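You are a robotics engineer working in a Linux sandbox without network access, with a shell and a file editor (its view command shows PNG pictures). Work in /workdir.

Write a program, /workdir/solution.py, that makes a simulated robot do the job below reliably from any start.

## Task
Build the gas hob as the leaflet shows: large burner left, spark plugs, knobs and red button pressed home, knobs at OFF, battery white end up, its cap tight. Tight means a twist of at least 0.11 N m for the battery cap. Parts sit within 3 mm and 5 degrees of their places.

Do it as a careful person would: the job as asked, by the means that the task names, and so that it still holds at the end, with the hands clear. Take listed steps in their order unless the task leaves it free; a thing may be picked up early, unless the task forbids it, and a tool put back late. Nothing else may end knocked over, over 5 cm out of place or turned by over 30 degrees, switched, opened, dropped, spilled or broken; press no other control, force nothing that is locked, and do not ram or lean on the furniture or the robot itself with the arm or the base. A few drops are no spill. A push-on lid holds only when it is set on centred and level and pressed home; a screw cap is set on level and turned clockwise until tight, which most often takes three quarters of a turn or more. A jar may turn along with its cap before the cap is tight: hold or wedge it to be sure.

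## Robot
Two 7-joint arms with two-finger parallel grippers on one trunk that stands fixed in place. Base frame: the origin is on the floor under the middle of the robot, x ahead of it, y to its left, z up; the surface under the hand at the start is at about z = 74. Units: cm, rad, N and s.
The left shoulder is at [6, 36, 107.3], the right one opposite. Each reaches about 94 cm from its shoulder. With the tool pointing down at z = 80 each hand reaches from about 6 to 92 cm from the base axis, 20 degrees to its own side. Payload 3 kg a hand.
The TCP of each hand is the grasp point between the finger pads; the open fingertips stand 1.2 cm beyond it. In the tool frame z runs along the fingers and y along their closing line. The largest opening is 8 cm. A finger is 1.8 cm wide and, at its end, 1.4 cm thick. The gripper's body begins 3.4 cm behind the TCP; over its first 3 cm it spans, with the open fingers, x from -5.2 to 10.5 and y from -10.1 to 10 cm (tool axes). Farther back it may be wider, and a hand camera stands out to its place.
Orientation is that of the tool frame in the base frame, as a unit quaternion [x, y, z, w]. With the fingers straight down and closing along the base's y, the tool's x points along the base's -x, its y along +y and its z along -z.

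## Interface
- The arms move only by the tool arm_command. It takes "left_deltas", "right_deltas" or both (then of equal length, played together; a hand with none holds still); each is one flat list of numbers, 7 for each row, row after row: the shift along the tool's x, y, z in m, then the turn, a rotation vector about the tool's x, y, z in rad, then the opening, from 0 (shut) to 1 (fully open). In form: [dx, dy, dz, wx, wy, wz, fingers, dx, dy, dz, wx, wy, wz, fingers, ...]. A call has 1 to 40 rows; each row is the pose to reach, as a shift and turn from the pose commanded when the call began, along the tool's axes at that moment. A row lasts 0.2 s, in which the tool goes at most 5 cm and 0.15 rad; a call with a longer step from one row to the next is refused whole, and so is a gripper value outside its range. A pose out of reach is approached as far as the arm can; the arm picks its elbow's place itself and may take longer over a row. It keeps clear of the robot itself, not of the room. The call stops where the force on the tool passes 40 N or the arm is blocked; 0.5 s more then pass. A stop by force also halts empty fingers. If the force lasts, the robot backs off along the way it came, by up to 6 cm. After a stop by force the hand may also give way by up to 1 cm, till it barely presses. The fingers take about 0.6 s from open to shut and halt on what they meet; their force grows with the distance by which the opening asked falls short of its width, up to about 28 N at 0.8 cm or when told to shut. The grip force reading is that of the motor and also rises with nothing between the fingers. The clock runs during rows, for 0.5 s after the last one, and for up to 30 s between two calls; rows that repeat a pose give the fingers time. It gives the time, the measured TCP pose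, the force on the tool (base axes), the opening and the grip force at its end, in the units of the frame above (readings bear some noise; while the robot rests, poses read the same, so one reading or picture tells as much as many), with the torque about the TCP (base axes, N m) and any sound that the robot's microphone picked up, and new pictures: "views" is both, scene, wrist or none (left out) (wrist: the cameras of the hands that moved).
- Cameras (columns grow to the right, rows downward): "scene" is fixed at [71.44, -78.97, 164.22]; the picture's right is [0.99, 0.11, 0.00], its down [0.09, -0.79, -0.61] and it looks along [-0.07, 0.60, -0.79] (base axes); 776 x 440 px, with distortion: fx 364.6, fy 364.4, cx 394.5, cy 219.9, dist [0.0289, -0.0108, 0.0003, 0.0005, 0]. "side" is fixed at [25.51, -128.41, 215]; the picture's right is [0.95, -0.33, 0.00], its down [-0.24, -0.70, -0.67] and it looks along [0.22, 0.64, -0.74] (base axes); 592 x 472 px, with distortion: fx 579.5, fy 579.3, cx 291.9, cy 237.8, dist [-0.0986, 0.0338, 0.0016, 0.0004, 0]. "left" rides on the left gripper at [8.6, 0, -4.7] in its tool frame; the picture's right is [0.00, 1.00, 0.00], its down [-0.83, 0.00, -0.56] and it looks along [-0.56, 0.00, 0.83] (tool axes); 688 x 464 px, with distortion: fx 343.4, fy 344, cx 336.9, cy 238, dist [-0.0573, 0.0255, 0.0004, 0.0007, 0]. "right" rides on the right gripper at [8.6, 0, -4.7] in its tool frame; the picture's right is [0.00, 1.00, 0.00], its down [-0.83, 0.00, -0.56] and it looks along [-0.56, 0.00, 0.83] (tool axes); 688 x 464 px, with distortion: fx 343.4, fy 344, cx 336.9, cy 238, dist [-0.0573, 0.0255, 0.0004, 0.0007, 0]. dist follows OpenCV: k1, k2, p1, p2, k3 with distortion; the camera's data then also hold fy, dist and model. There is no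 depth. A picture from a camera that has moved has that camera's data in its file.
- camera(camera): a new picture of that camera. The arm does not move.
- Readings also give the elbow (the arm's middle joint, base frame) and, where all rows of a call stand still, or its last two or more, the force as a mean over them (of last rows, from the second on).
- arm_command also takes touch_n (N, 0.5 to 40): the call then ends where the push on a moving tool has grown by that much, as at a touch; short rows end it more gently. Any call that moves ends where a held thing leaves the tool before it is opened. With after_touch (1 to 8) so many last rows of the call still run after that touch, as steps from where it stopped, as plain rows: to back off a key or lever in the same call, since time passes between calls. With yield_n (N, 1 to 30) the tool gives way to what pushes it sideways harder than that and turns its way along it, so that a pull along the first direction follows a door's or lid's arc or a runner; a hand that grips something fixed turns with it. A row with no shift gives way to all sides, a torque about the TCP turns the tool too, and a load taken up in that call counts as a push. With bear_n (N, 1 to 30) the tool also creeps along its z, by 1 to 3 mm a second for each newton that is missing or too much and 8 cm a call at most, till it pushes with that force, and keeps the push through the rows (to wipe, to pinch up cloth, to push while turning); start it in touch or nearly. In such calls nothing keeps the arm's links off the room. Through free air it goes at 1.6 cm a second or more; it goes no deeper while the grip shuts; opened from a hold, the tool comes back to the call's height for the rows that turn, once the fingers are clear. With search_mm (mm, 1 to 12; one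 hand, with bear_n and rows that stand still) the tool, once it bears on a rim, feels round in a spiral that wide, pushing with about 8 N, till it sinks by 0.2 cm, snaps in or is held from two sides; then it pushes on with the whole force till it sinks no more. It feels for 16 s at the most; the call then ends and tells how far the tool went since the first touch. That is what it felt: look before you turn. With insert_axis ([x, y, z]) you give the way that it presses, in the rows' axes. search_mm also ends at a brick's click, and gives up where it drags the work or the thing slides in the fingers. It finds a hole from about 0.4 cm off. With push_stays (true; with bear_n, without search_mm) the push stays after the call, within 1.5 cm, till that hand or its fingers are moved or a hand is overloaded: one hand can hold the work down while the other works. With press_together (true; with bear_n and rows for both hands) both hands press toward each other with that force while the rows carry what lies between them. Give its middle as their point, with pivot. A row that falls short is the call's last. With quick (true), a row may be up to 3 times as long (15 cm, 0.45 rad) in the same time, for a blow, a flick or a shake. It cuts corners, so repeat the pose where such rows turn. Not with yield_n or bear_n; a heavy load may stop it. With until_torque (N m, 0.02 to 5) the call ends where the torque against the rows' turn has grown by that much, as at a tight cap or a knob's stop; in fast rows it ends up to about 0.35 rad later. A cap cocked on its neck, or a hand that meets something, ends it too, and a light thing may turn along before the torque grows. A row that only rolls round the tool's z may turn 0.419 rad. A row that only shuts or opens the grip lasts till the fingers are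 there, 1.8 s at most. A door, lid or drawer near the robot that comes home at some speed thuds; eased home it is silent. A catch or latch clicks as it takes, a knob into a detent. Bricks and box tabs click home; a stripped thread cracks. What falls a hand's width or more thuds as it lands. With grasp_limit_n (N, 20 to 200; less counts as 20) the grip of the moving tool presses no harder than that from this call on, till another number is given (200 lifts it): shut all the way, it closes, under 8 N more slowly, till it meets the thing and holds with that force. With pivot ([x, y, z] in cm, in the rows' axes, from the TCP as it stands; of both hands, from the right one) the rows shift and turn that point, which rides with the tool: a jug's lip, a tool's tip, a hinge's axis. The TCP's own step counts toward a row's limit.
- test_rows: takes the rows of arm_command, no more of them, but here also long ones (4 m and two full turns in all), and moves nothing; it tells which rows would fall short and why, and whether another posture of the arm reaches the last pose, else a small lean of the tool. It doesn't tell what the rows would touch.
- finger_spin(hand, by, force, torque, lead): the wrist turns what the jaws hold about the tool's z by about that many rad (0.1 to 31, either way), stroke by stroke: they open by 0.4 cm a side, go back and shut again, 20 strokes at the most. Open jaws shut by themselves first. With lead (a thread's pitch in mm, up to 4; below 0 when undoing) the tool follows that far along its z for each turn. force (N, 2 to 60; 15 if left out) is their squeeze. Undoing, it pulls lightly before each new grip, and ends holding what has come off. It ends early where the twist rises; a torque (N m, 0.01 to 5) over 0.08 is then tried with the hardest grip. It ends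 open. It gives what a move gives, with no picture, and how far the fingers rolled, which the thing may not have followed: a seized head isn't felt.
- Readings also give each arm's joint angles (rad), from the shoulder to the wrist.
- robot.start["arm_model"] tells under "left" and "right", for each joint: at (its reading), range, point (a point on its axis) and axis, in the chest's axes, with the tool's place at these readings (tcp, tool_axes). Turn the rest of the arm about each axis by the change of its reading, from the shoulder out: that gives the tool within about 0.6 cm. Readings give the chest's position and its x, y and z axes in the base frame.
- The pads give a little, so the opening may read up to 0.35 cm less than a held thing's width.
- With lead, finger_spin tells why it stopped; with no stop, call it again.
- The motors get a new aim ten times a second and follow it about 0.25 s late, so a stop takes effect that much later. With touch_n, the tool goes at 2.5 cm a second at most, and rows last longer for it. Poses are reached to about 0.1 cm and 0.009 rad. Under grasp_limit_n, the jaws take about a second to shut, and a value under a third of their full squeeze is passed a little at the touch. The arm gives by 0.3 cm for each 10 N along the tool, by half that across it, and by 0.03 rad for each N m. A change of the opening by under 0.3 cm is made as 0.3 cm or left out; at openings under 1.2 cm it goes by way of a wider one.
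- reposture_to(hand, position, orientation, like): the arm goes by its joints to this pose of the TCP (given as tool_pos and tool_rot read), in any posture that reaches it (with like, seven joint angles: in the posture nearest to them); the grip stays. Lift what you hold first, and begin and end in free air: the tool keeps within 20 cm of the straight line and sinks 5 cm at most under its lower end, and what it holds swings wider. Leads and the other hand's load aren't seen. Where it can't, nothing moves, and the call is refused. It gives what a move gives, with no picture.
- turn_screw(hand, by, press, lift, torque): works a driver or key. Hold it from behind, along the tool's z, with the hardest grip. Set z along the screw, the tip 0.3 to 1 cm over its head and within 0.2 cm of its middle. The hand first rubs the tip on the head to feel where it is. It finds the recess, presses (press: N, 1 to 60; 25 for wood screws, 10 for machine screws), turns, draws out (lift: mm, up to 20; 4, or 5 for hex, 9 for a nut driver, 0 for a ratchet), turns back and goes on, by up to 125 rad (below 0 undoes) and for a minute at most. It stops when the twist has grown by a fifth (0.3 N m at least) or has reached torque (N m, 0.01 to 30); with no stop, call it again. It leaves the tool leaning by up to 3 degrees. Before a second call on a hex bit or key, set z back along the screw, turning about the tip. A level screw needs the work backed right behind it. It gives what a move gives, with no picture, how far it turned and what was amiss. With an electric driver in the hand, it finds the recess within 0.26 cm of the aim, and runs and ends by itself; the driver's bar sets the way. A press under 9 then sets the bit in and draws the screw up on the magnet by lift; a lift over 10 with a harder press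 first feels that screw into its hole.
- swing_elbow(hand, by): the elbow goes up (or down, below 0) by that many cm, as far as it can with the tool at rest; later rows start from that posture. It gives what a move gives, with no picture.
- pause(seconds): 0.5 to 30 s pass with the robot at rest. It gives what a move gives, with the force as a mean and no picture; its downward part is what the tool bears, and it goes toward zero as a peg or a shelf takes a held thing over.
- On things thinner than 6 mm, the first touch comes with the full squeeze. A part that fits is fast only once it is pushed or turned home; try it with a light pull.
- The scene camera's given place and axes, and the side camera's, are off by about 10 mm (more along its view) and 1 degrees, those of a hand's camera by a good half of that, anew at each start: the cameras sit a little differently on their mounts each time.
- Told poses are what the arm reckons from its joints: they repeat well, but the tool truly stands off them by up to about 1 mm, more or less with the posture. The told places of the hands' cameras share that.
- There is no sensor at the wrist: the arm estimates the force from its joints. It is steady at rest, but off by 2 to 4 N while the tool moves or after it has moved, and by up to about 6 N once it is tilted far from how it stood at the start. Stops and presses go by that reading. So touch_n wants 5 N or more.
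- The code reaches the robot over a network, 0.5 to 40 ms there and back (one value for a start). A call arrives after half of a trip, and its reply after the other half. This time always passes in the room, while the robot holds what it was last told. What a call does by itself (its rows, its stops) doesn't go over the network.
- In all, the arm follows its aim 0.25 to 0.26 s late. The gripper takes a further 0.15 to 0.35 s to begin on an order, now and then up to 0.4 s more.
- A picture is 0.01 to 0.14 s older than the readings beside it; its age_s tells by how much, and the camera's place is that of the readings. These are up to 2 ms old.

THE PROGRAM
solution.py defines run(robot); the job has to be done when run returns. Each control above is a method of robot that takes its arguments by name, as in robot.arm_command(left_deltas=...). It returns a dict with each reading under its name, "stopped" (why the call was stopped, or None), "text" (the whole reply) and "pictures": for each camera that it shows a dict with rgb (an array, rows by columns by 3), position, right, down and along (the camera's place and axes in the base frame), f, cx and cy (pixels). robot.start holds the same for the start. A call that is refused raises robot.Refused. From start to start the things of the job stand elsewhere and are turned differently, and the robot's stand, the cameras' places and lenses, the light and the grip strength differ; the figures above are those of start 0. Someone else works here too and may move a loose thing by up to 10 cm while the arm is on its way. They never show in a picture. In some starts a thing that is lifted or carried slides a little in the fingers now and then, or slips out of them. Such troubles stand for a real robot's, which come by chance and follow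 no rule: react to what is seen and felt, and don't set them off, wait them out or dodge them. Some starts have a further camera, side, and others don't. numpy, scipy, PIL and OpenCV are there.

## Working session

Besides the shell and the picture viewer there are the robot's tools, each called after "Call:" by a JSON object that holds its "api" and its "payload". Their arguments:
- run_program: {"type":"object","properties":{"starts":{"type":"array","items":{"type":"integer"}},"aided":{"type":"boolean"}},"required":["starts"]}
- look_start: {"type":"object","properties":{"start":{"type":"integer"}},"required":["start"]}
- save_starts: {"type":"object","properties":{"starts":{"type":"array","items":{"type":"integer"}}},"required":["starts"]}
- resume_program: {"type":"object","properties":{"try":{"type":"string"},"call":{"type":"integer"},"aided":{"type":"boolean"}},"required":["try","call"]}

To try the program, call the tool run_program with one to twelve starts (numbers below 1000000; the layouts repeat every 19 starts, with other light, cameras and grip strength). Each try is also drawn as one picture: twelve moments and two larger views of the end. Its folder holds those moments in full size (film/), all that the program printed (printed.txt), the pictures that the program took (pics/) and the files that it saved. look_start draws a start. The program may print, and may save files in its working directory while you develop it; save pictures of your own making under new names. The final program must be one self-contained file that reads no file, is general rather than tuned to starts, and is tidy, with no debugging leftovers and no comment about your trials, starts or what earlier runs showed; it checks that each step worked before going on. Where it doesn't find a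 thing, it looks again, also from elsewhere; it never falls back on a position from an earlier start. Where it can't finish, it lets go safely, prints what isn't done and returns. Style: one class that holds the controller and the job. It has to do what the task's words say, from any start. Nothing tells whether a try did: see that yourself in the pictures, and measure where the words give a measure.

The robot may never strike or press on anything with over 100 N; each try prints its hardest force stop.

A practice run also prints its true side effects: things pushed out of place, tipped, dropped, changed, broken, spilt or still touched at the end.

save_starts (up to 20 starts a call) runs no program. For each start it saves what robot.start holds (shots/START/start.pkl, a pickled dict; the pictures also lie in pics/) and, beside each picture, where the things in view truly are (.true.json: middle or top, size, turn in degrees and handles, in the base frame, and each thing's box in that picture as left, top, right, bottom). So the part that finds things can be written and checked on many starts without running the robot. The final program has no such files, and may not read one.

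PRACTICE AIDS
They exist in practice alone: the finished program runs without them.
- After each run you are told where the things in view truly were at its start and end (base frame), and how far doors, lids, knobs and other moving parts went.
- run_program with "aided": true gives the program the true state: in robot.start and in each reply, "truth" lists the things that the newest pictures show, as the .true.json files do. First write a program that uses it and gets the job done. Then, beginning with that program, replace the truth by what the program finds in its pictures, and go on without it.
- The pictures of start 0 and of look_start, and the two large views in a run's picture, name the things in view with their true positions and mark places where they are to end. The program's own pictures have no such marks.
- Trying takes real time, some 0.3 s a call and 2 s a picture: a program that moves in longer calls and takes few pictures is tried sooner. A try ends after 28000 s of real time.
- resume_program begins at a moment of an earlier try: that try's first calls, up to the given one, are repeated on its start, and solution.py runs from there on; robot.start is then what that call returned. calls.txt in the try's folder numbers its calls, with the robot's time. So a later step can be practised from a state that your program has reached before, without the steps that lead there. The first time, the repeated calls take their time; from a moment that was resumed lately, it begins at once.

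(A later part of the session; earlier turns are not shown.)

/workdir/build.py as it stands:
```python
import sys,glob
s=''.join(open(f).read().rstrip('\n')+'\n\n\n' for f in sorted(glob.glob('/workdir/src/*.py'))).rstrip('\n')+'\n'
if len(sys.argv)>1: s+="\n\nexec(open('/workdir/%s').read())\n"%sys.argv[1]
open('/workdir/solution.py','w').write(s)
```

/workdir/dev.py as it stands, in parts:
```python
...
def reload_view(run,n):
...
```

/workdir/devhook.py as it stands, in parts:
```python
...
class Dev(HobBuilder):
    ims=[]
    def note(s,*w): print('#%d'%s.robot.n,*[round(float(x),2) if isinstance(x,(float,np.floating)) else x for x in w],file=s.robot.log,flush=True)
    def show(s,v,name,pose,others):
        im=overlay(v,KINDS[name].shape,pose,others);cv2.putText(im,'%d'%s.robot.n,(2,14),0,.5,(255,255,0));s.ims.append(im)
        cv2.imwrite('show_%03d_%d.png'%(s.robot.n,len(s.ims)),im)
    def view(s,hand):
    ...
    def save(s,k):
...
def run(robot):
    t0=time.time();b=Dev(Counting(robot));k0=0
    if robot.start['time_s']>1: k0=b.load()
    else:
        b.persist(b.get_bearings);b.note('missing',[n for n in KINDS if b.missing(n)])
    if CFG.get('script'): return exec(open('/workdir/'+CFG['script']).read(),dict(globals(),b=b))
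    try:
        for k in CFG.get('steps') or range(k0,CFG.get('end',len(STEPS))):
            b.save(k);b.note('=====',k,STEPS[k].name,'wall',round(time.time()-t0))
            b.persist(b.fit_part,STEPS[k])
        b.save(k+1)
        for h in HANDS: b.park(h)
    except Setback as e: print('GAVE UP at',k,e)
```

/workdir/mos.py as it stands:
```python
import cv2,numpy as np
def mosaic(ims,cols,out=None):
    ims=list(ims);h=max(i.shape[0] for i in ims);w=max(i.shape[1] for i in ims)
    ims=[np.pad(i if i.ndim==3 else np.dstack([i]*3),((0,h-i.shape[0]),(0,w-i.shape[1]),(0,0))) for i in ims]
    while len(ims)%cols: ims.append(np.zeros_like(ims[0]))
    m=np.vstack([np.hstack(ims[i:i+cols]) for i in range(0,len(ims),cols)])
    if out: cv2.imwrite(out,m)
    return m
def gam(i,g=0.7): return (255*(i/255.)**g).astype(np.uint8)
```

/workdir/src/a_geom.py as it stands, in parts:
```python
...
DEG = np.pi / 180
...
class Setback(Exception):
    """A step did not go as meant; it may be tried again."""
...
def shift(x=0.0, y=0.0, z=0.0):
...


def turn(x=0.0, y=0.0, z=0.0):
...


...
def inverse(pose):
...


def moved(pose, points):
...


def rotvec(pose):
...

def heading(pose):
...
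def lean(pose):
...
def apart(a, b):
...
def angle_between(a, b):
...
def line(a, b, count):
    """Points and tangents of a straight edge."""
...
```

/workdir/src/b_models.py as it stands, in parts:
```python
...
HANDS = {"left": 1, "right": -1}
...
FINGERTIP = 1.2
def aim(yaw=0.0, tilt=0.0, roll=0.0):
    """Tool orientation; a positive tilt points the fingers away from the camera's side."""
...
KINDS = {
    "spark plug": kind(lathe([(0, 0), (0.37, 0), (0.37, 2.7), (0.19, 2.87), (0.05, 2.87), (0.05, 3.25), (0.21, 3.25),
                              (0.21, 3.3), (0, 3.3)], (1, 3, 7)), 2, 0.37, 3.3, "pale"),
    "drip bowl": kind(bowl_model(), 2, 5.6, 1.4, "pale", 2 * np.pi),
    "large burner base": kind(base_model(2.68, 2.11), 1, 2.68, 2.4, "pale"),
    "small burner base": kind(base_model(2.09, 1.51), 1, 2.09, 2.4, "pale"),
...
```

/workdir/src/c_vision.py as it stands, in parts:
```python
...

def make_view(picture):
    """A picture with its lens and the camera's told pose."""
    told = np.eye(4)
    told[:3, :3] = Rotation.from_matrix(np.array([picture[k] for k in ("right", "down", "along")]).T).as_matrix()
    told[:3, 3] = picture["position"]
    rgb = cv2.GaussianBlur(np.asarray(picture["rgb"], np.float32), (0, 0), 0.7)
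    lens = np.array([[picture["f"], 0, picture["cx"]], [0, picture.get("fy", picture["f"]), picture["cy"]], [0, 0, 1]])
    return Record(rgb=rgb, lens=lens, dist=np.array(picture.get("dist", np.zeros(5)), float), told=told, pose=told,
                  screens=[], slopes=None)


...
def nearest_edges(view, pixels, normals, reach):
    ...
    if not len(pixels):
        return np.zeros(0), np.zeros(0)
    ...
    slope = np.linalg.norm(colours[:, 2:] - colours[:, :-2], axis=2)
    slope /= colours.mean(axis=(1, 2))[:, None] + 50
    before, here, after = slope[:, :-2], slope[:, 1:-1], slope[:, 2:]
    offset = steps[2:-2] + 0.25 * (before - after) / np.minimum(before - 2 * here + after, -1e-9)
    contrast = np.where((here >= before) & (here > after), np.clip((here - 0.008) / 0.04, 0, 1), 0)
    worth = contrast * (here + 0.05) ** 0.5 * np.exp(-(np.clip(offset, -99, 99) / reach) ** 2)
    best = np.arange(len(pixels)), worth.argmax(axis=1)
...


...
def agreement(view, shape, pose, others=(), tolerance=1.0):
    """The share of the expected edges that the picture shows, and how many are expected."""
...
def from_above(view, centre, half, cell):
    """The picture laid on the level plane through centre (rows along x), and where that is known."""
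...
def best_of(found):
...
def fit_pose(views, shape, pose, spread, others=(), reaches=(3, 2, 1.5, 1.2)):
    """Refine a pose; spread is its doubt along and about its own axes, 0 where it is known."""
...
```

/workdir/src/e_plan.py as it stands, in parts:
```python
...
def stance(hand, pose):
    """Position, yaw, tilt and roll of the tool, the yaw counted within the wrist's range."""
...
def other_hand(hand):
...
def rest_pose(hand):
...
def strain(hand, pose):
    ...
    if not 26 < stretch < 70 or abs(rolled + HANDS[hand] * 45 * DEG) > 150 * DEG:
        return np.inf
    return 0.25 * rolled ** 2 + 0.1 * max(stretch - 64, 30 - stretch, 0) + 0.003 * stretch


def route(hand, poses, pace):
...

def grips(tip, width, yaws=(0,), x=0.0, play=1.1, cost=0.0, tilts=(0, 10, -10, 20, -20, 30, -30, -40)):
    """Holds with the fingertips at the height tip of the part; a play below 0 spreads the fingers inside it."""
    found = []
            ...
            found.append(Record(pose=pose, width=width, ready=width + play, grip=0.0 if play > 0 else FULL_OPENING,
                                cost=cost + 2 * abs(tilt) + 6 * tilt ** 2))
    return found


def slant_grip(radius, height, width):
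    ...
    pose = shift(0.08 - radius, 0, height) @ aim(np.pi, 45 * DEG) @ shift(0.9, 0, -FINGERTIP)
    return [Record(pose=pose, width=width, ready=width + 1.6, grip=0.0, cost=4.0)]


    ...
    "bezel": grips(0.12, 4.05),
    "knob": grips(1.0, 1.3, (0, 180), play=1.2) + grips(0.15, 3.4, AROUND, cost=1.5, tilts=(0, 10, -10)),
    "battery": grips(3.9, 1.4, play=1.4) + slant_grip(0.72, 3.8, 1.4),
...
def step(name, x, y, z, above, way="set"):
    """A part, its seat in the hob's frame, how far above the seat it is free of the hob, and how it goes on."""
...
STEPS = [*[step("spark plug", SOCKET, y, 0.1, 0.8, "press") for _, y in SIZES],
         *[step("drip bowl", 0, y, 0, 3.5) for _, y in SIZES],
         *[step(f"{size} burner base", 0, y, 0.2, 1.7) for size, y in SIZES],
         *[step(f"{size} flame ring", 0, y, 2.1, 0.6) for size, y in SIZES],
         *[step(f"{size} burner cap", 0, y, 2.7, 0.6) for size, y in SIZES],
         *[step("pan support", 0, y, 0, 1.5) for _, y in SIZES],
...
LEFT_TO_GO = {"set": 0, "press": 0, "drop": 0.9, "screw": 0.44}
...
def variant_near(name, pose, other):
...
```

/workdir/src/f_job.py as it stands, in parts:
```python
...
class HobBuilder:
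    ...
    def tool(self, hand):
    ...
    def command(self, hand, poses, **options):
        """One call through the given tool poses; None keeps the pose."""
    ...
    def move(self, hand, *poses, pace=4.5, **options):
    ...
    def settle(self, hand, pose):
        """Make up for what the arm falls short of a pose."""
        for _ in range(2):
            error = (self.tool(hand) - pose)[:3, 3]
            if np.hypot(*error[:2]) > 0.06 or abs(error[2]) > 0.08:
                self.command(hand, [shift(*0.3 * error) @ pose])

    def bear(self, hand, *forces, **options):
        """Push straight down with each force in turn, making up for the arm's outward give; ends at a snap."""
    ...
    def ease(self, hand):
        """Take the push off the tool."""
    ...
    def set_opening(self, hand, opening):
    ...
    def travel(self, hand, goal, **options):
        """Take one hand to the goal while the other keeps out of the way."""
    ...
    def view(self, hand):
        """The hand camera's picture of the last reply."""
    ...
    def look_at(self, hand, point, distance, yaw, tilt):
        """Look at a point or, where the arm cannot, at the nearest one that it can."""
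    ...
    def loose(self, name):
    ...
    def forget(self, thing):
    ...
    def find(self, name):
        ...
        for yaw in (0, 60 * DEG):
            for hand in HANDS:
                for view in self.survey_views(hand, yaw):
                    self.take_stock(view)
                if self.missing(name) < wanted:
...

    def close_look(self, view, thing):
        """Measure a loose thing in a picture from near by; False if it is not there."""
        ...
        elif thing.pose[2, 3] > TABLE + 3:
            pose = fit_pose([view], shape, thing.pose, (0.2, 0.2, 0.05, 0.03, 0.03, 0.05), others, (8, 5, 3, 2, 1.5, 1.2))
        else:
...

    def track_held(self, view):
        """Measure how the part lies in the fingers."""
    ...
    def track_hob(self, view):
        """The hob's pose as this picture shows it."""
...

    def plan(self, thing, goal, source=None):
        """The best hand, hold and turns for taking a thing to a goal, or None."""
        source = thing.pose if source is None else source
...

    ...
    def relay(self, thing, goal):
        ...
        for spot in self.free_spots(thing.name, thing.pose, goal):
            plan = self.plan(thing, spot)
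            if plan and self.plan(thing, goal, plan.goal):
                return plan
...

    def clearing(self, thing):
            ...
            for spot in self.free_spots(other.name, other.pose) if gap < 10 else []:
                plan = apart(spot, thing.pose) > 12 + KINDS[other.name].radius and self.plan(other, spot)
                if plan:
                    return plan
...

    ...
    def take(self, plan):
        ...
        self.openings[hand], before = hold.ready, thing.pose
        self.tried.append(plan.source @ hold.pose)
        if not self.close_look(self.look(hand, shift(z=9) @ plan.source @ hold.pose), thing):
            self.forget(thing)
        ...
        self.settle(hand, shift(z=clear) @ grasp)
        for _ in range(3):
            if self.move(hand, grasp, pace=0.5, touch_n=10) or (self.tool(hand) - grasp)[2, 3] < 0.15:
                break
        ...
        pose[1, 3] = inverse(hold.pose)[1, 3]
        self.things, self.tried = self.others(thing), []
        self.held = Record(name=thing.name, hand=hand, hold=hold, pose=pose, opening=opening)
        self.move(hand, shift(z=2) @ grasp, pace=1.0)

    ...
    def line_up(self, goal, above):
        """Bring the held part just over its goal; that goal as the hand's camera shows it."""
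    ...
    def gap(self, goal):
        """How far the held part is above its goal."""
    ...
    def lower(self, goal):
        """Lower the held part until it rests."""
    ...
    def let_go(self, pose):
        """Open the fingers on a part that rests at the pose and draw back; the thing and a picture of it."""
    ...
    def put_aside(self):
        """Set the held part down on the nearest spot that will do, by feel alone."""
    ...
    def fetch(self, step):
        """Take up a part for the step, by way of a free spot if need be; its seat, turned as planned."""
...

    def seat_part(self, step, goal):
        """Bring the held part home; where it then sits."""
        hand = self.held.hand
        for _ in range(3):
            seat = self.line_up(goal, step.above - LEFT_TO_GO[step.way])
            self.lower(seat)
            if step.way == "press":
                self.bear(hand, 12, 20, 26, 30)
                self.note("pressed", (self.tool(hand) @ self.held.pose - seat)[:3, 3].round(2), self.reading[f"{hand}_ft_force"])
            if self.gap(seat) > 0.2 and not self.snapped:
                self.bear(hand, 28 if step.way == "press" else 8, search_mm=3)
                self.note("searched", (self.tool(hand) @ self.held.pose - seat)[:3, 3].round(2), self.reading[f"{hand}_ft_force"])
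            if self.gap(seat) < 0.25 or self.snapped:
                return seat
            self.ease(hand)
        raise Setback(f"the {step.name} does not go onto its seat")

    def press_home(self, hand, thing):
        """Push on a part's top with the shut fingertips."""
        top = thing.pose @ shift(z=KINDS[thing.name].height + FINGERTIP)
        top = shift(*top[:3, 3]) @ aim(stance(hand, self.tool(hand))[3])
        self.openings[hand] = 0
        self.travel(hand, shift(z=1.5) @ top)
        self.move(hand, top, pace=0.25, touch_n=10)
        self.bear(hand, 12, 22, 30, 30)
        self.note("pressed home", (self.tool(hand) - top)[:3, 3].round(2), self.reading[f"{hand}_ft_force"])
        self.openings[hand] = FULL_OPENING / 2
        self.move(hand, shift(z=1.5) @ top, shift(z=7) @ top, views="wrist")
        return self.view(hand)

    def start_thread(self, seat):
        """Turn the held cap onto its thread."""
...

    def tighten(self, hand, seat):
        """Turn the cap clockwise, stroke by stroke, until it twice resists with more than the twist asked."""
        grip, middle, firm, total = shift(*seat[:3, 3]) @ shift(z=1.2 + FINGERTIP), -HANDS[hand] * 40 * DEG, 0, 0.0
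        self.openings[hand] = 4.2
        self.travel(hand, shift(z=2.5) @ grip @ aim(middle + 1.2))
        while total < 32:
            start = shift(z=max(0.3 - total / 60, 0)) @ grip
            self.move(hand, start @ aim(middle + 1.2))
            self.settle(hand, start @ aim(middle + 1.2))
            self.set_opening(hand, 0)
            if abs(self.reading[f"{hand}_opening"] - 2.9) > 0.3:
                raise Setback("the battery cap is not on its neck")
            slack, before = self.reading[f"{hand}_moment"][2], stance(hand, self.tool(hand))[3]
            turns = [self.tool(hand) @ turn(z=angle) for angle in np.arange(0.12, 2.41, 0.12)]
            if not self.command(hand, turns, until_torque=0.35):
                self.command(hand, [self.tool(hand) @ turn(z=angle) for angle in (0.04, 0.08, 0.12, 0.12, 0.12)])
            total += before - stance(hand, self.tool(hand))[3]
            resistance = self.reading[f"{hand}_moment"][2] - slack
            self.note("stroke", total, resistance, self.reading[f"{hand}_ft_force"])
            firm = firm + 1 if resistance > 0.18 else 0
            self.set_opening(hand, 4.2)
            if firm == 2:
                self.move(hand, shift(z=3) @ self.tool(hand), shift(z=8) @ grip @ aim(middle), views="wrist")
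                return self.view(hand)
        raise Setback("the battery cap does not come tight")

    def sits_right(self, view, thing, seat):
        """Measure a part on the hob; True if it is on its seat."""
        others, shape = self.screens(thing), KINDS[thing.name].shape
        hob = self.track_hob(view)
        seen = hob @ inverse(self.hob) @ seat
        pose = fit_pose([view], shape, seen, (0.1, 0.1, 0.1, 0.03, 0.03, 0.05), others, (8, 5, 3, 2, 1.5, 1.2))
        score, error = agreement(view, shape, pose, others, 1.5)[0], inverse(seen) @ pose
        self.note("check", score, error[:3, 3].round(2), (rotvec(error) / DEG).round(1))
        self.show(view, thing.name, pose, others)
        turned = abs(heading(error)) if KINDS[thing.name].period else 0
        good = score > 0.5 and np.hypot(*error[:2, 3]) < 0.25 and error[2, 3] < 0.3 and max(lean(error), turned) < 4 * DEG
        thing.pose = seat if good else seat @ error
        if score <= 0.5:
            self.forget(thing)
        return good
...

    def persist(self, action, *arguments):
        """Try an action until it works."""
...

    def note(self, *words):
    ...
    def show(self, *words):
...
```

```bash
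cd /workdir; python3 - <<'E'
p='src/c_vision.py';s=open(p).read()
s=s.replace("""    return Record(rgb=rgb, lens=lens, dist=np.array(picture.get("dist", np.zeros(5)), float), told=told, pose=told,
                  screens=[], slopes=None)""","""    grain = float(np.median(np.linalg.norm(np.diff(cv2.blur(rgb, (1, 3))[::4], axis=1), axis=2)))
    return Record(rgb=rgb, lens=lens, dist=np.array(picture.get("dist", np.zeros(5)), float), told=told, pose=told,
                  grain=grain, screens=[])""")
s=s.replace("""    slope /= colours.mean(axis=(1, 2))[:, None] + 50
""","""    slope = (slope - 1.6 * view.grain) / (colours.mean(axis=(1, 2))[:, None] + 50)
""")
s=s.replace("np.clip((here - 0.008) / 0.04, 0, 1), 0)","np.clip(here / 0.03, 0, 1), 0)")
s=s.replace("(here + 0.05) ** 0.5","(np.abs(here) + 0.05) ** 0.5")
open(p,'w').write(s)
E
cat > replay.py <<'E'
exec(open('/workdir/dev.py').read())
import re,collections,io,contextlib
R=collections.defaultdict(list)
for run in sys.argv[1:]:
  d=glob.glob('runs/%s*'%run)[0]
  for l in open(d+'/log.txt'):
    w=l.split()
    if '=====' in l: name=STEPS[int(w[2])].name
    if len(w)<3 or w[1] not in('close','held','check','hob'): continue
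    n=int(w[0][1:]);b,v=reload_view(run,n);out=[];b.note=lambda *a:out.append(a)
    old=float(w[3] if w[1] in('close','held') else w[2])
    try:
      if w[1]=='hob':
        b.track_hob(v);R['hob',''].append((old,out[-1][1],run,n))
      elif w[1]=='held':
        nm=b.held.name;b.track_held(v);R['held',nm].append((old,out[-1][2],run,n))
      elif w[1]=='close':
        th=min(b.loose(name),key=lambda t:apart(t.pose,v.tool));b.close_look(v,th);R['close',name].append((old,out[-1][1],run,n))
      else:
        th=b.things[-1];b.sits_right(v,th,th.pose);R['check',th.name].append((old,out[-1][1],run,n))
    except Setback as e: print(run,n,e,out)
for k in sorted(R):
    a=np.array([x[:2] for x in R[k]]);m=min(R[k],key=lambda x:x[1])
    print(k,len(a),'old %.2f %.2f new %.2f %.2f'%(a[:,0].min(),np.median(a[:,0]),a[:,1].min(),np.median(a[:,1])),m[2:],np.sort(a[:,1])[1:3].round(2))
E
time python3 replay.py 024_start24 024_start25 024_start26 023_start21
```

```text
('check', 'battery') 4 old 0.38 0.83 new 0.40 0.84 ('023_start21', 245) [0.83 0.85]
('check', 'battery cap') 3 old 0.90 0.91 new 0.89 0.90 ('024_start26', 335) [0.9  0.91]
('check', 'bezel') 8 old 0.82 0.88 new 0.86 0.89 ('024_start26', 216) [0.87 0.88]
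('check', 'drip bowl') 8 old 0.82 0.88 new 0.84 0.88 ('024_start26', 78) [0.84 0.85]
('check', 'knob') 8 old 0.69 0.93 new 0.61 0.93 ('024_start24', 251) [0.62 0.84]
('check', 'large burner base') 4 old 0.87 0.90 new 0.85 0.88 ('024_start25', 95) [0.86 0.89]
('check', 'large burner cap') 4 old 0.76 0.84 new 0.74 0.82 ('024_start24', 145) [0.76 0.89]
('check', 'large flame ring') 4 old 0.88 0.88 new 0.87 0.88 ('024_start24', 118) [0.87 0.88]
('check', 'pan support') 8 old 0.83 0.89 new 0.82 0.87 ('024_start26', 192) [0.82 0.82]
('check', 'red button') 3 old 0.94 0.96 new 0.93 0.96 ('024_start26', 352) [0.96 0.97]
('check', 'small burner base') 4 old 0.84 0.91 new 0.86 0.91 ('024_start26', 106) [0.9  0.91]
('check', 'small burner cap') 4 old 0.78 0.92 new 0.76 0.91 ('024_start24', 156) [0.9  0.93]
('check', 'small flame ring') 4 old 0.91 0.93 new 0.90 0.93 ('024_start24', 131) [0.93 0.93]
('check', 'spark plug') 8 old 0.81 0.89 new 0.81 0.88 ('023_start21', 56) [0.87 0.87]
('close', 'battery') 4 old 0.87 0.89 new 0.85 0.90 ('024_start24', 252) [0.89 0.9 ]
('close', 'battery cap') 3 old 0.90 0.91 new 0.90 0.91 ('024_start25', 252) [0.91 0.94]
('close', 'bezel') 8 old 0.83 0.86 new 0.82 0.86 ('024_start24', 195) [0.82 0.84]
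('close', 'drip bowl') 8 old 0.94 0.96 new 0.94 0.96 ('024_start25', 70) [0.95 0.96]
('close', 'knob') 8 old 0.87 0.94 new 0.82 0.93 ('024_start24', 209) [0.87 0.9 ]
('close', 'large burner base') 5 old 0.87 0.93 new 0.88 0.93 ('024_start25', 84) [0.93 0.93]
('close', 'large burner cap') 4 old 0.96 0.96 new 0.95 0.96 ('024_start26', 153) [0.95 0.96]
('close', 'large flame ring') 4 old 0.90 0.92 new 0.90 0.92 ('024_start26', 107) [0.91 0.92]
('close', 'pan support') 8 old 0.85 0.90 new 0.85 0.89 ('024_start26', 178) [0.87 0.88]
('close', 'red button') 4 old 0.98 0.99 new 0.98 0.99 ('024_start24', 326) [0.99 0.99]
('close', 'small burner base') 4 old 0.84 0.88 new 0.87 0.89 ('024_start24', 97) [0.88 0.9 ]
('close', 'small burner cap') 4 old 0.93 0.94 new 0.93 0.94 ('024_start26', 165) [0.94 0.95]
('close', 'small flame ring') 7 old 0.90 0.92 new 0.00 0.94 ('024_start26', 132) [0.92 0.92]
('close', 'spark plug') 16 old 0.81 0.92 new 0.80 0.88 ('023_start21', 40) [0.8  0.86]
('held', 'battery') 4 old 0.78 0.86 new 0.80 0.85 ('024_start26', 272) [0.85 0.86]
('held', 'battery cap') 3 old 0.85 0.86 new 0.82 0.82 ('024_start26', 283) [0.82 0.87]
('held', 'bezel') 8 old 0.80 0.85 new 0.80 0.87 ('024_start25', 199) [0.85 0.86]
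('held', 'drip bowl') 8 old 0.86 0.89 new 0.86 0.91 ('024_start25', 79) [0.88 0.89]
('held', 'knob') 8 old 0.69 0.85 new 0.58 0.86 ('024_start24', 234) [0.6  0.73]
('held', 'large burner base') 4 old 0.89 0.92 new 0.88 0.92 ('024_start26', 85) [0.91 0.93]
('held', 'large burner cap') 4 old 0.76 0.81 new 0.72 0.79 ('024_start25', 140) [0.78 0.79]
('held', 'large flame ring') 4 old 0.69 0.71 new 0.69 0.72 ('024_start24', 114) [0.7  0.74]
('held', 'pan support') 9 old 0.74 0.81 new 0.66 0.77 ('024_start24', 162) [0.74 0.76]
('held', 'red button') 3 old 0.92 0.94 new 0.88 0.92 ('024_start24', 331) [0.92 0.99]
('held', 'small burner base') 4 old 0.86 0.89 new 0.83 0.91 ('024_start24', 103) [0.88 0.93]
('held', 'small burner cap') 4 old 0.79 0.86 new 0.79 0.85 ('024_start25', 152) [0.84 0.87]
('held', 'small flame ring') 4 old 0.74 0.78 new 0.73 0.77 ('024_start25', 128) [0.77 0.78]
('held', 'spark plug') 8 old 0.88 0.94 new 0.90 0.94 ('024_start26', 27) [0.91 0.94]
('hob', '') 151 old 0.56 0.83 new 0.51 0.81 ('024_start26', 85) [0.59 0.66]
real	0m49.949s
user	0m49.362s
sys	0m1.219s
```

```bash
cd /workdir; cat > knobs.py <<'E'
exec(open('/workdir/dev.py').read())
ims=[]
for run in sys.argv[1:]:
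  d=glob.glob('runs/%s*'%run)[0];step=None
  for l in open(d+'/log.txt'):
    w=l.split()
    if '=====' in l: step=STEPS[int(w[2])]
    if w[1]=='check' and step.name=='knob':
        b,v=reload_view(run,int(w[0][1:]));b.note=lambda *a:0;hob=b.track_hob(v)
        im,_=from_above(v,moved(hob@step.seat,[0,0,2.38]),2.5,.02);im=gam(im.clip(0,255).astype(np.uint8)[...,::-1],.6).copy()
        e=hob[:2,0]*120;cv2.line(im,(int(125-e[1]),int(125-e[0])),(int(125+e[1]),int(125+e[0])),(0,0,255),1);cv2.putText(im,run[-2:]+w[0],(2,14),0,.5,(255,255,0));ims.append(im)
mosaic(ims,min(6,len(ims)),'v/a.png')
E
python3 knobs.py 024_start24 024_start25 024_start26 023_start21 023_start22; sed -n '/= 15 knob/,/= 16/p' runs/024_start26/log.txt | cut -c1-150
```

```text
#246 ===== 15 knob wall 597
#246 plan knob right 3.3 [ 50. -12.  75.  63.  10.   0.] [ 58.  -3.  83. -35.  10.  -0.]
#247 close look 0.89 [ 0.05 -0.03  0.  ] 0.57
#254 gripped 3.37 [-0.03 -0.03  0.  ] [0.0, -1.2, -0.7]
#256 held 0.69 0.69 [-0.05  0.03  0.  ] [ 0.2 -0.6 -1.5]
#256 hob 0.7 251 [-0.09 -0.   -0.01] 0.09
#258 lowered [0.02 0.09 0.15] [-2.4, -0.4, 7.3]
#259 bear 7 [0. 0. 0.] [-2.4, -0.4, 7.2]
#259 borne [0.02 0.09 0.15] [-2.4, -0.4, 7.2]
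#260 bear 12 [ 0.    0.   -0.02] [-2.2, 0.1, 11.1]
   #261 arm_command {'bear_n': 20, 'insert_axis': [0.16589825779508854, -0.012187128158991083, 0.9860675646058897]} heard: snap
#261 bear 20 [-0.06  0.01 -0.11] [-4.0, -1.4, 20.4]
#261 pressed [-0.03  0.1   0.04] [-4.0, -1.4, 20.4]
#263 opened [-0.11  0.08  0.03] [0.1, 0.1, -0.5]
#264 hob 0.74 308 [-0.09  0.01 -0.01] -0.01
#264 check 0.69 [-0.    0.04 -0.  ] [ 0.4 -0.1  1.9]
#264 ===== 16 battery wall 631
```

View /workdir/v/a.png

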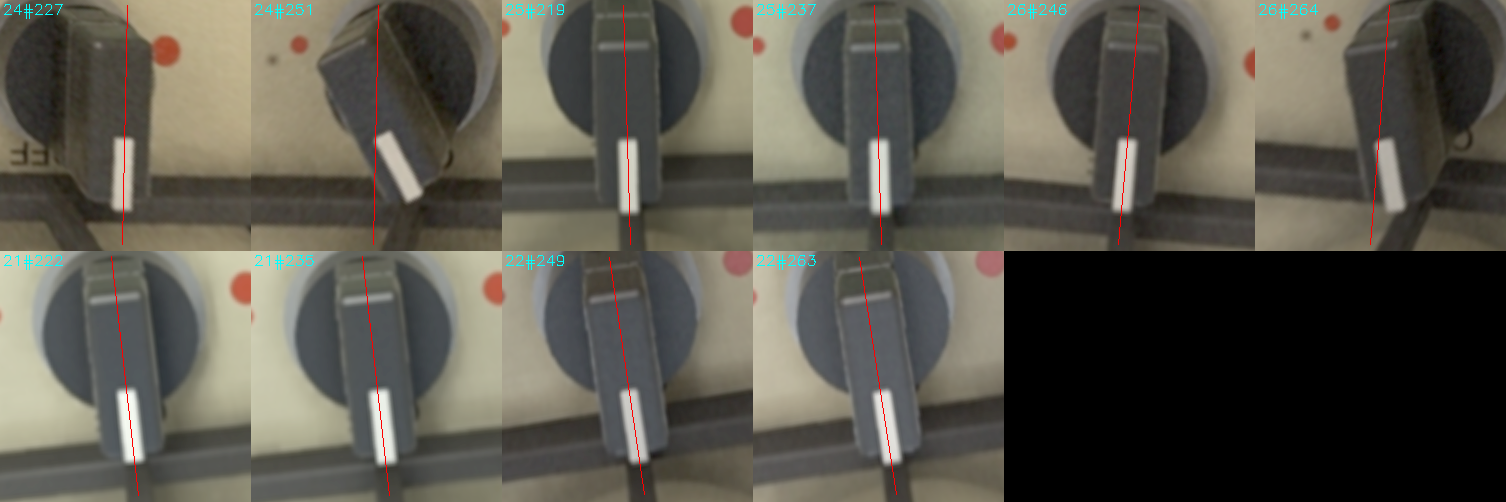

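```bash
cd /workdir
python3 - <<'E'
p='src/e_plan.py';s=open(p).read()
s=s.replace('''def grips(tip, width, yaws=(0,), x=0.0, play=1.1, cost=0.0, tilts=(0, 10, -10, 20, -20, 30, -30, -40)):
    """Holds with the fingertips at the height tip of the part; a play below 0 spreads the fingers inside it."""''','''def grips(tip, width, yaws=(0,), x=0.0, play=1.1, tilts=(0, 10, -10, 20, -20, 30, -30, -40), rough=False):
    """Holds with the fingertips at the height tip of the part.

    A play below 0 spreads the fingers inside the part; a rough hold is too loose to fit it with.
    """''')
s=s.replace("cost=cost + 2 * abs(tilt) + 6 * tilt ** 2))","cost=1.5 * rough + 2 * abs(tilt) + 6 * tilt ** 2, rough=rough))")
s=s.replace("grip=0.0, cost=4.0)]","grip=0.0, cost=4.0, rough=False)]")
s=s.replace("AROUND, cost=1.5, tilts=(0, 10, -10))","AROUND, tilts=(0, 10, -10), rough=True)")
s=s.replace('''        return np.inf
    return 0.25 * rolled''','''        return np.inf
    if np.hypot(*(wrist - rest_pose(other_hand(hand))[:3, 3])[:2]) < 23:
        return np.inf
    return 0.25 * rolled''')
open(p,'w').write(s)

p='src/f_job.py';s=open(p).read()
s=s.replace('''            error = (self.tool(hand) - pose)[:3, 3]
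            if np.hypot''','''            error = (self.tool(hand) - pose)[:3, 3]
            if np.linalg.norm(error) > 1.5 or angle_between(self.tool(hand), pose) > 5 * DEG:
                raise Setback(f"the {hand} arm does not reach its aim")
            if np.hypot''')
s=s.replace('''    def plan(self, thing, goal, source=None):
        """The best hand, hold and turns for taking a thing to a goal, or None."""''','''    def plan(self, thing, goal, source=None, rough=False):
        """The best hand, hold and turns for taking a thing to a goal, or None."""''')
s=s.replace('''            for hand in HANDS:
                if hold.cost < best.cost:
''','''            for hand in HANDS:
                if hold.cost < best.cost and (rough or not hold.rough):
''')
s=s.replace("plan = self.plan(thing, spot)\n","plan = self.plan(thing, spot, rough=True)\n")
s=s.replace("and self.plan(other, spot)\n","and self.plan(other, spot, rough=True)\n")
a=s.index("    def seat_part(self");b=s.index("    def start_thread(self")
s=s[:a]+'''    def seat_part(self, step, goal):
        """Bring the held part home; where it then sits."""
        hand, pressing = self.held.hand, step.way == "press"
        self.tried.append(goal @ inverse(self.held.pose))
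        for _ in range(3):
            seat = self.line_up(goal, step.above - LEFT_TO_GO[step.way])
            self.lower(seat)
            if pressing:
                self.bear(hand, 12, 20, 26, 30)
                self.note("pressed", (self.tool(hand) @ self.held.pose - seat)[:3, 3].round(2), self.reading[f"{hand}_ft_force"])
            if self.gap(seat) > 0.2 and not self.snapped:
                self.bear(hand, 28 if pressing else 8, search_mm=3)
                self.note("searched", (self.tool(hand) @ self.held.pose - seat)[:3, 3].round(2), self.reading[f"{hand}_ft_force"])
            down = self.gap(seat) < 0.25
            self.ease(hand)
            if self.snapped or down and (not pressing or self.holds_fast()):
                return seat
        raise Setback(f"the {step.name} does not go onto its seat")

    def holds_fast(self):
        """Try the held part with a light pull."""
        hand = self.held.hand
        start, slack = self.tool(hand), self.reading[f"{hand}_ft_force"][2]
        self.command(hand, [shift(z=0.17) @ start] + [shift(z=0.35) @ start] * 3)
        pull, rise = slack - self.reading[f"{hand}_ft_force"][2], (self.tool(hand) - start)[2, 3]
        self.note("pulled", pull, rise)
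        self.command(hand, [shift(z=0.03 * pull) @ start])
        return pull > 5 and rise < 0.25

'''+s[b:]
a=s.index("    def tighten(self");b=s.index("    def persist(self")
s=s[:a]+'''    def tighten(self, hand, seat):
        """Turn the cap clockwise, stroke by stroke, until it keeps resisting with well over the twist asked."""
        grip, middle = shift(*seat[:3, 3]) @ shift(z=1.2 + FINGERTIP), -HANDS[hand] * 40 * DEG
        total, stops, resistances = 0.0, [], []
        self.openings[hand] = 4.2
        self.travel(hand, shift(z=2.5) @ grip @ aim(middle + 1.2))
        while total < 34:
            start = shift(z=max(0.3 - total / 60, 0)) @ grip @ aim(middle + 1.2)
            self.move(hand, start)
            self.settle(hand, start)
            self.set_opening(hand, 0)
            if abs(self.reading[f"{hand}_opening"] - 2.9) > 0.3:
                self.set_opening(hand, 4.2)
                raise Setback("the battery cap is not on its neck")
            slack, before = self.reading[f"{hand}_moment"][2], stance(hand, self.tool(hand))[3]
            turns = [self.tool(hand) @ turn(z=angle) for angle in np.arange(0.12, 2.41, 0.12)]
            stops.append(not self.command(hand, turns, until_torque=0.33))
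            if stops[-1]:
                self.command(hand, [self.tool(hand) @ turn(z=angle) for angle in (0.04, 0.08, 0.12, 0.12, 0.12)])
            total += before - stance(hand, self.tool(hand))[3]
            resistances.append(self.reading[f"{hand}_moment"][2] - slack)
            self.note("stroke", total, resistances[-1], self.reading[f"{hand}_ft_force"])
            self.set_opening(hand, 4.2)
            if sum(stops[-3:]) == 3 or total > 20 and np.mean(resistances[-4:]) > 0.18:
                self.move(hand, shift(z=3) @ self.tool(hand), shift(z=8) @ grip @ aim(middle), views="wrist")
                return self.view(hand)
        raise Setback("the battery cap does not come tight")

    def misfit(self, views, thing, seat):
        """How well a part near its seat shows in the pictures, and its pose counted from the seat."""
        others, sort, fits = self.screens(thing), KINDS[thing.name], []
        seen = self.track_hob(views[0]) @ inverse(self.hob) @ seat
        for yaw in (0, -14, 14, -30, 30) if sort.period else (0,):
            pose = fit_pose(views, sort.shape, seen @ turn(z=yaw * DEG), (0.1, 0.1, 0.1, 0.03, 0.03, 0.1), others, WIDE)
            fits.append((np.mean([agreement(view, sort.shape, pose, others, 1.5)[0] for view in views]), pose))
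        score, pose = best_of(fits)
        error = inverse(seen) @ pose
        self.note("check", score, error[:3, 3].round(2), (rotvec(error) / DEG).round(1))
        self.show(views[-1], thing.name, pose, others)
        return score, error

    def sits_right(self, view, thing, seat):
        """Measure a part on the hob, in doubt from a second side too; True if it is on its seat."""
        views = [view]
        for slack, least in ((0.8, 0.68), (1, 0.55)):
            score, error = self.misfit(views, thing, seat)
            turned = abs(heading(error)) if KINDS[thing.name].period else 0
            off = max(np.hypot(*error[:2, 3]) / 0.28, error[2, 3] / 0.3, lean(error) / (4.5 * DEG), turned / (4.5 * DEG))
            if score > least and off < slack:
                return True
            if len(views) == 1:
                views.append(self.look_again(view, seat[:3, 3]))
        thing.pose = seat @ error
        if score <= least:
            self.forget(thing)
        return False

    def look_again(self, view, point, distance=17):
        """A picture of a point from another side."""
        yaw = stance(view.hand, view.tool)[3]
        yaw += np.copysign(100 * DEG, -HANDS[view.hand] * 45 * DEG - yaw)
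        return self.look_at(view.hand, point, distance, yaw, 0)

    def fit_part(self, step):
        if self.held:
            self.put_aside()
        goal = self.fetch(step)
        hand = self.held.hand
        seen = self.seat_part(step, goal)
        if step.way == "screw":
            self.start_thread(seen)
        seat = variant_near(step.name, self.hob @ step.seat, goal)
        thing, view = self.let_go(seat)
        if step.way == "screw":
            view = self.tighten(hand, self.track_hob(view) @ step.seat)
        if not self.sits_right(view, thing, seat):
            raise Setback(f"the {step.name} does not sit right")
        thing.fitted, self.tried = True, []

'''+s[b:]
s=s.replace('self.things, self.tried = self.others(thing), []','self.things = self.others(thing)')
s=s.replace("(8, 5, 3, 2, 1.5, 1.2)","WIDE")
s=s.replace('''        self.tried.append(plan.source @ hold.pose)
''','''        self.tried.append(plan.source @ hold.pose)
''')
s=s.replace('''        self.held = Record(name=thing.name, hand=hand, hold=hold, pose=pose, opening=opening)
''','''        self.tried.pop()
        self.held = Record(name=thing.name, hand=hand, hold=hold, pose=pose, opening=opening)
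''')
s=s.replace('''        self.tried.append(goal @ inverse(self.held.pose))
        for _ in range(3):
            seat = self.line_up''','''        for _ in range(3):
            seat = self.line_up''')
s=s.replace('''        raise Setback(f"the {step.name} does not go onto its seat")''','''        self.tried.append(self.tool(hand))
        raise Setback(f"the {step.name} does not go onto its seat")''')
s=s.replace('''                raise Setback(f"the {hand} arm does not reach its aim")''','''                self.tried.append(pose)
                raise Setback(f"the {hand} arm does not reach its aim")''')
open(p,'w').write(s)
p='src/c_vision.py';s=open(p).read()
s=s.replace('''def make_view(picture):''','''WIDE = (8, 5, 3, 2, 1.5, 1.2)


def make_view(picture):''')
open(p,'w').write(s)
E
cat > x1.py <<'E'
# test: knob 2 by fin + light pull
S=STEPS[15]
goal=b.fetch(S);hand=b.held.hand
seat=b.line_up(goal,S.above);b.lower(seat);b.ease(hand)
b.note('before',b.holds_fast())
b.lower(seat);b.bear(hand,12,20,26,30);b.ease(hand)
b.note('after',b.holds_fast(),b.gap(seat))
b.note('after',b.holds_fast(),b.gap(seat))
st=variant_near(S.name,b.hob@S.seat,goal)
# try to turn the snapped knob
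m0=b.reading[hand+'_moment'][2];t0=b.tool(hand)
b.command(hand,[b.tool(hand)@turn(z=a) for a in np.arange(.02,.21,.02)],until_torque=.35);b.note('turned',angle_between(t0,b.tool(hand)),b.reading[hand+'_moment'][2]-m0)
th,v=b.let_go(st);b.misfit([v],th,st);v2=b.look_again(v,st[:3,3]);b.misfit([v,v2],th,st)
E
echo '{"ckpt":"/workdir/runs/024_start26/ckpt_246.pkl","script":"x1.py"}' > cfg.json; python3 build.py devhook.py; ls runs/024_start26/ckpt_246.pkl
```

```text
runs/024_start26/ckpt_246.pkl
```

Call:
{"api": "resume_program", "payload": {"try": "024_start26", "call": 246}}

```text
start 26: the program crashed; ended at 546 s after 7 calls; force stops 0; side effects: none; picture: runs/025_start26/film.png
truly, at the start (base frame, cm): gas hob middle [67.7, 5.5, 78.2], turned -95.0 degrees; drip bowl middle [43.0, 32.9, 74.7], turned -121.0 degrees; large burner base middle [82.9, -27.5, 75.2], turned 125.0 degrees; large flame ring middle [62.9, 55.6, 74.5], turned -41.0 degrees; large burner cap middle [57.3, -44.1, 74.6], turned 32.0 degrees; pan support middle [69.7, 33.5, 76.7], turned -95.0 degrees; knob bezel middle [54.6, 53.4, 74.4], turned 51.0 degrees; drip bowl middle [51.7, -23.7, 74.7], turned -18.0 degrees; small burner base middle [85.4, 44.2, 75.2], turned -100.0 degrees; small flame ring middle [78.7, -17.6, 74.5], turned -176.0 degrees; small burner cap middle [57.1, 45.2, 74.6], turned -174.0 degrees; pan support middle [67.5, -24.0, 76.7], turned -87.0 degrees; knob bezel middle [42.5, -11.1, 74.4], turned -4.0 degrees; igniter battery middle [51.3, 5.4, 76.5], turned 15.0 degrees; spark plug middle [45.6, 4.7, 76.1], turned -88.0 degrees; hob knob middle [46.7, 20.5, 75.2], turned 65.0 degrees
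truly, at the end (base frame, cm): gas hob middle [67.7, 5.5, 78.2], turned -95.0 degrees; drip bowl middle [70.0, 14.2, 80.9], turned -95.0 degrees; large burner base middle [70.0, 14.1, 81.6], turned 165.0 degrees; large flame ring middle [70.0, 14.1, 82.9], turned -76.0 degrees; large burner cap middle [70.0, 14.1, 83.5], turned 87.0 degrees; pan support middle [70.0, 14.1, 82.9], turned -95.0 degrees; knob bezel middle [58.2, -2.6, 80.6], turned 15.0 degrees; drip bowl middle [68.5, -3.5, 80.9], turned -94.0 degrees; small burner base middle [68.6, -3.4, 81.6], turned -134.0 degrees; small flame ring middle [68.6, -3.5, 82.9], turned 143.0 degrees; small burner cap middle [68.6, -3.5, 83.5], turned 136.0 degrees; pan support middle [68.5, -3.5, 82.9], turned -95.0 degrees; knob bezel middle [59.7, 15.0, 80.6], turned 12.0 degrees; igniter battery middle [51.3, 5.4, 76.5], turned 15.0 degrees; spark plug middle [73.7, 13.8, 81.9], turned -65.0 degrees; hob knob middle [59.7, 15.0, 82.3], turned -95.0 degrees
Traceback (most recent call last):
  File "<string>", line 48, in run
  File "<string>", line 4, in <module>
  File "solution.py", line 1375, in line_up
    view = self.look(hand, shift(z=above + 1.0) @ hob @ inverse(self.hob) @ goal @ inverse(self.held.pose))
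  File "solution.py", line 1035, in look
    self.travel(hand, pose, views="wrist")
    ~~~~~~~~~~~^^^^^^^^^^^^^^^^^^^^^^^^^^^
  File "solution.py", line 990, in travel
    self.cross(hand, goal, **options)
    ~~~~~~~~~~^^^^^^^^^^^^^^^^^^^^^^^
  File "solution.py", line 1016, in cross
    if not self.move(hand, *best_of(ways)[1], goal, pace=3.5 if self.held else 4.5, **options):
           ~~~~~~~~~^^^^^^^^^^^^^^^^^^^^^^^^^^^^^^^^^^^^^^^^^^^^^^^^^^^^^^^^^^^^^^^^^^^^^^^^^^
  File "solution.py", line 936, in move
    if not self.command(hand, steps[:30], **{k: v for k, v in options.items() if k != "views"}):
           ~~~~~~~~~~~~^^^^^^^^^^^^^^^^^^^^^^^^^^^^^^^^^^^^^^^^^^^^^^^^^^^^^^^^^^^^^^^^^^^^^^^^
  File "solution.py", line 931, in command
    return self.call("arm_command", **{f"{hand}_deltas": [float(value) for value in rows]}, **options)
           ~~~~~~~~~^^^^^^^^^^^^^^^^^^^^^^^^^^^^^^^^^^^^^^^^^^^^^^^^^^^^^^^^^^^^^^^^^^^^^^^^^^^^^^^^^^
  File "solution.py", line 922, in call
    raise Setback(f"the {held.name} slipped out of the fingers")
<run_path>.Setback: the knob slipped out of the fingers
```

```bash
cd /workdir; cat runs/025_start26/log.txt | cut -c1-200; tail -8 runs/025_start26/calls.txt; sed -n 130,140p runs/024_start26/calls.txt; sed -n 76,82p runs/024_start24/calls.txt
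```

```text
#246 plan knob right 8.19 [ 50. -13.  76. -87. -40.  -0.] [ 58.  -3.  84. 175. -40.   0.]
#247 close look 0.9 [ 0.05 -0.02  0.  ] 0.85
#251 gripped 1.25 [ 0.03 -0.02  0.01] [-0.6, 0.3, 0.3]
   #253 arm_command {} stopped in row 11 (right hand): the held thing left the tool; the commanded pose is now the measured one
246 532.8 s arm_command
247 537.5 s arm_command
248 538.8 s arm_command
249 539.5 s arm_command
250 540.9 s arm_command
251 542.2 s arm_command
252 543.1 s arm_command
253 545.8 s arm_command
130 309.4 s arm_command
131 310.6 s arm_command
132 312.1 s arm_command
133 317.3 s arm_command
134 318.7 s arm_command
135 320.0 s arm_command
136 321.8 s arm_command
137 322.9 s arm_command
138 324.7 s arm_command
139 329.2 s arm_command
140 335.9 s arm_command
76 210.5 s arm_command
77 211.8 s arm_command
78 212.6 s arm_command
79 214.1 s arm_command
80 215.8 s arm_command
81 217.0 s arm_command
82 219.8 s arm_command
```

View /workdir/runs/025_start26/film.png

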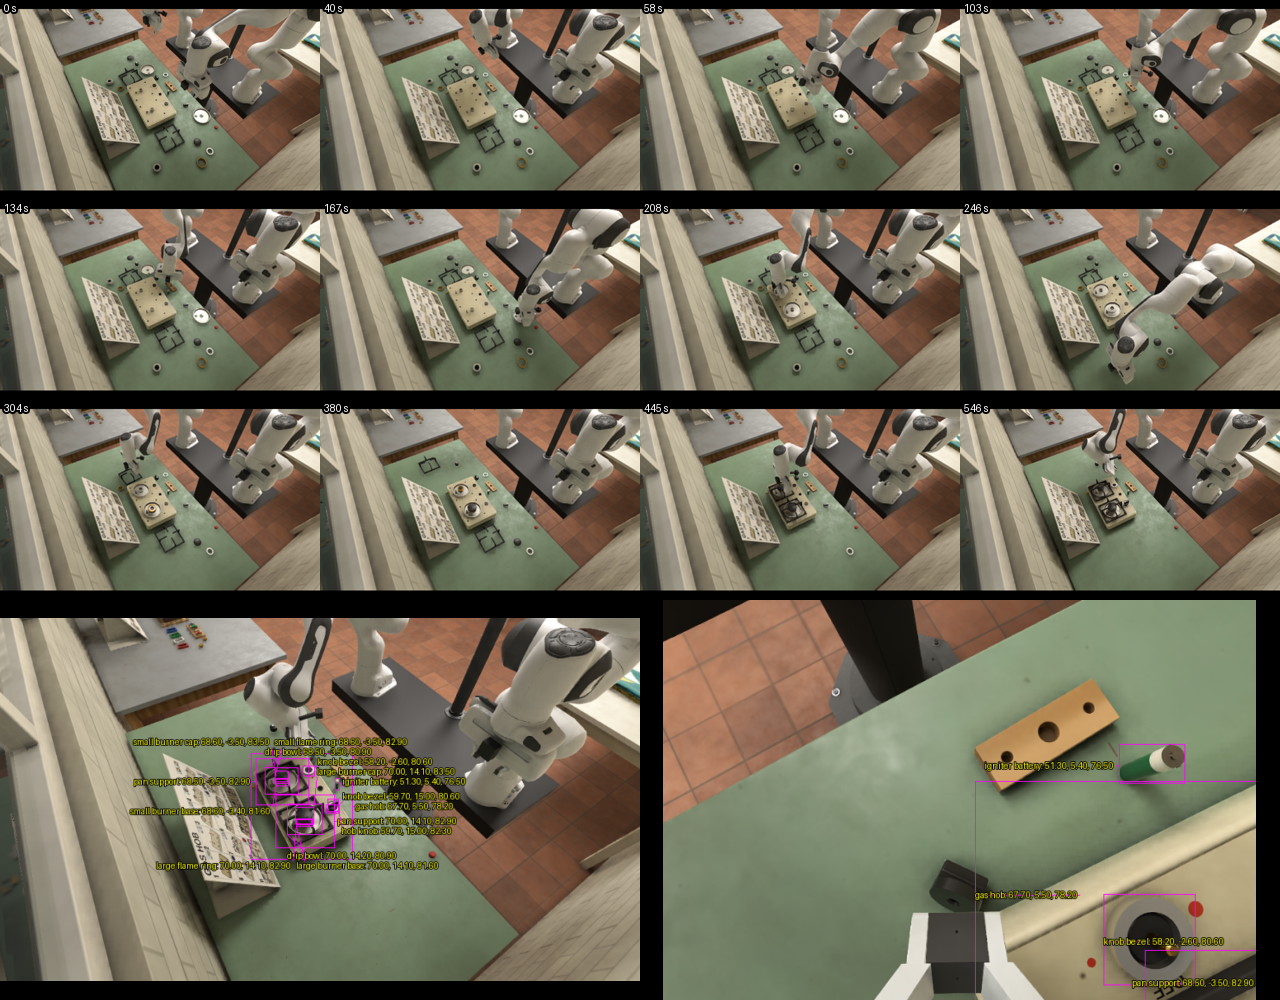

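```bash
cd /workdir
python3 - <<'E'
p='devhook.py';s=open(p).read()
s=s.replace("    def note(s,*w): print(","    k=0\n    def note(s,*w):\n        if w[0]=='SETBACK': s.save(s.k)\n        print(")
s=s.replace("b.save(k);b.note","b.k=k;b.save(k);b.note")
open(p,'w').write(s)
E
echo '{"ckpt":"/workdir/runs/024_start25/ckpt_219.pkl","script":"x1.py"}' > cfg.json; python3 build.py devhook.py; ls runs/024_start25/ckpt_219.pkl
```

```text
runs/024_start25/ckpt_219.pkl
```

Call:
{"api": "resume_program", "payload": {"try": "024_start25", "call": 219}}

```text
start 25: the program ran to its end; ended at 532 s after 27 calls; force stops 0; side effects: none; picture: runs/026_start25/film.png
truly, at the start (base frame, cm): gas hob middle [71.4, 5.1, 78.2], turned -88.0 degrees; drip bowl middle [56.4, 36.1, 74.7], turned -160.0 degrees; large burner base middle [57.2, -50.4, 75.2], turned 5.0 degrees; large flame ring middle [70.0, 59.9, 74.5], turned -68.0 degrees; large burner cap middle [63.1, -37.0, 74.6], turned -7.0 degrees; pan support middle [72.1, 34.6, 76.7], turned -91.0 degrees; knob bezel middle [50.7, 11.0, 74.4], turned 132.0 degrees; drip bowl middle [57.4, -22.0, 74.7], turned 5.0 degrees; small burner base middle [83.4, 34.0, 75.2], turned -22.0 degrees; small flame ring middle [70.2, -47.7, 74.5], turned 52.0 degrees; small burner cap middle [58.4, 49.1, 74.6], turned -106.0 degrees; pan support middle [79.9, -31.9, 76.7], turned -96.0 degrees; knob bezel middle [77.9, -17.4, 74.4], turned -159.0 degrees; igniter battery middle [56.1, 10.4, 76.5], turned 23.0 degrees; spark plug middle [52.2, 1.4, 76.1], turned -86.0 degrees; hob knob middle [51.5, 21.8, 75.2], turned -131.0 degrees
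truly, at the end (base frame, cm): gas hob middle [71.4, 5.1, 78.2], turned -88.0 degrees; drip bowl middle [72.7, 14.0, 80.9], turned -88.0 degrees; large burner base middle [72.8, 13.9, 81.6], turned 51.0 degrees; large flame ring middle [72.7, 13.9, 82.9], turned -97.0 degrees; large burner cap middle [72.7, 14.0, 83.5], turned 39.0 degrees; pan support middle [72.7, 14.0, 82.9], turned -88.0 degrees; knob bezel middle [62.4, 13.7, 80.6], turned 148.0 degrees; drip bowl middle [73.2, -3.7, 80.9], turned -88.0 degrees; small burner base middle [73.3, -3.6, 81.6], turned -20.0 degrees; small flame ring middle [73.3, -3.7, 82.9], turned 98.0 degrees; small burner cap middle [73.3, -3.7, 83.5], turned -149.0 degrees; pan support middle [73.3, -3.7, 82.9], turned -88.0 degrees; knob bezel middle [62.9, -4.0, 80.6], turned 128.0 degrees; igniter battery middle [56.1, 10.4, 76.5], turned 23.0 degrees; spark plug middle [76.4, 14.0, 81.9], turned -58.0 degrees; hob knob middle [62.3, 13.6, 82.3], turned -88.0 degrees
```

```bash
cd /workdir; cat runs/026_start25/log.txt | cut -c1-170
```

```text
#219 plan knob right 0.65 [ 46. -11.  76.  95.  -0.   0.] [63. -4. 83.  2. -0.  0.]
#221 elbow left 12.61 [-12.98, 38.4, 133.7]
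#222 close look 0.94 [-0.   -0.05  0.  ] 0.31
#225 gripped 1.26 [-0.01 -0.03  0.03] [-0.7, -0.7, -0.6]
#227 held 0.86 0.86 [-0.03  0.01 -0.01] [ 0.  -0.8 -0.1]
#227 hob 0.6 311 [ 0.13 -0.05 -0.  ] 0.04
#230 lowered [-0.02  0.09  0.11] [-0.1, -1.3, 5.4]
#232 pulled 4.1 0.23
#233 before False
#234 lowered [0.03 0.04 0.14] [-1.1, -2.0, 5.6]
#235 bear 7 [-0.01 -0.01 -0.01] [-0.7, -0.4, 7.0]
#235 borne [0.02 0.03 0.13] [-0.7, -0.4, 7.0]
#236 bear 12 [0.01 0.   0.  ] [-1.9, -0.9, 11.1]
   #237 arm_command {'bear_n': 20, 'insert_axis': [0.00014395105664074214, -0.007997280924485674, 0.9999680108763022]} heard: snap
#237 bear 20 [-0.07  0.03 -0.11] [-2.8, -1.5, 20.8]
#239 pulled 6.1 0.0
#240 after True 0.02
#241 pulled 6.1 0.0
#242 after True 0.02
   #243 arm_command {'until_torque': 0.35} heard: pop
#243 turned 0.2 -0.04
#244 opened [ 0.07 -0.04  0.56] [0.1, -1.6, -0.4]
#245 hob 0.75 307 [ 0.11 -0.02  0.  ] 0.08
#245 check 0.92 [-0.    0.01  0.09] [ -0.1  -0.2 -10.5]
#246 hob 0.75 307 [ 0.11 -0.02  0.  ] 0.08
#246 check 0.87 [0.01 0.01 0.07] [ -0.6  -0.3 -11.1]
```

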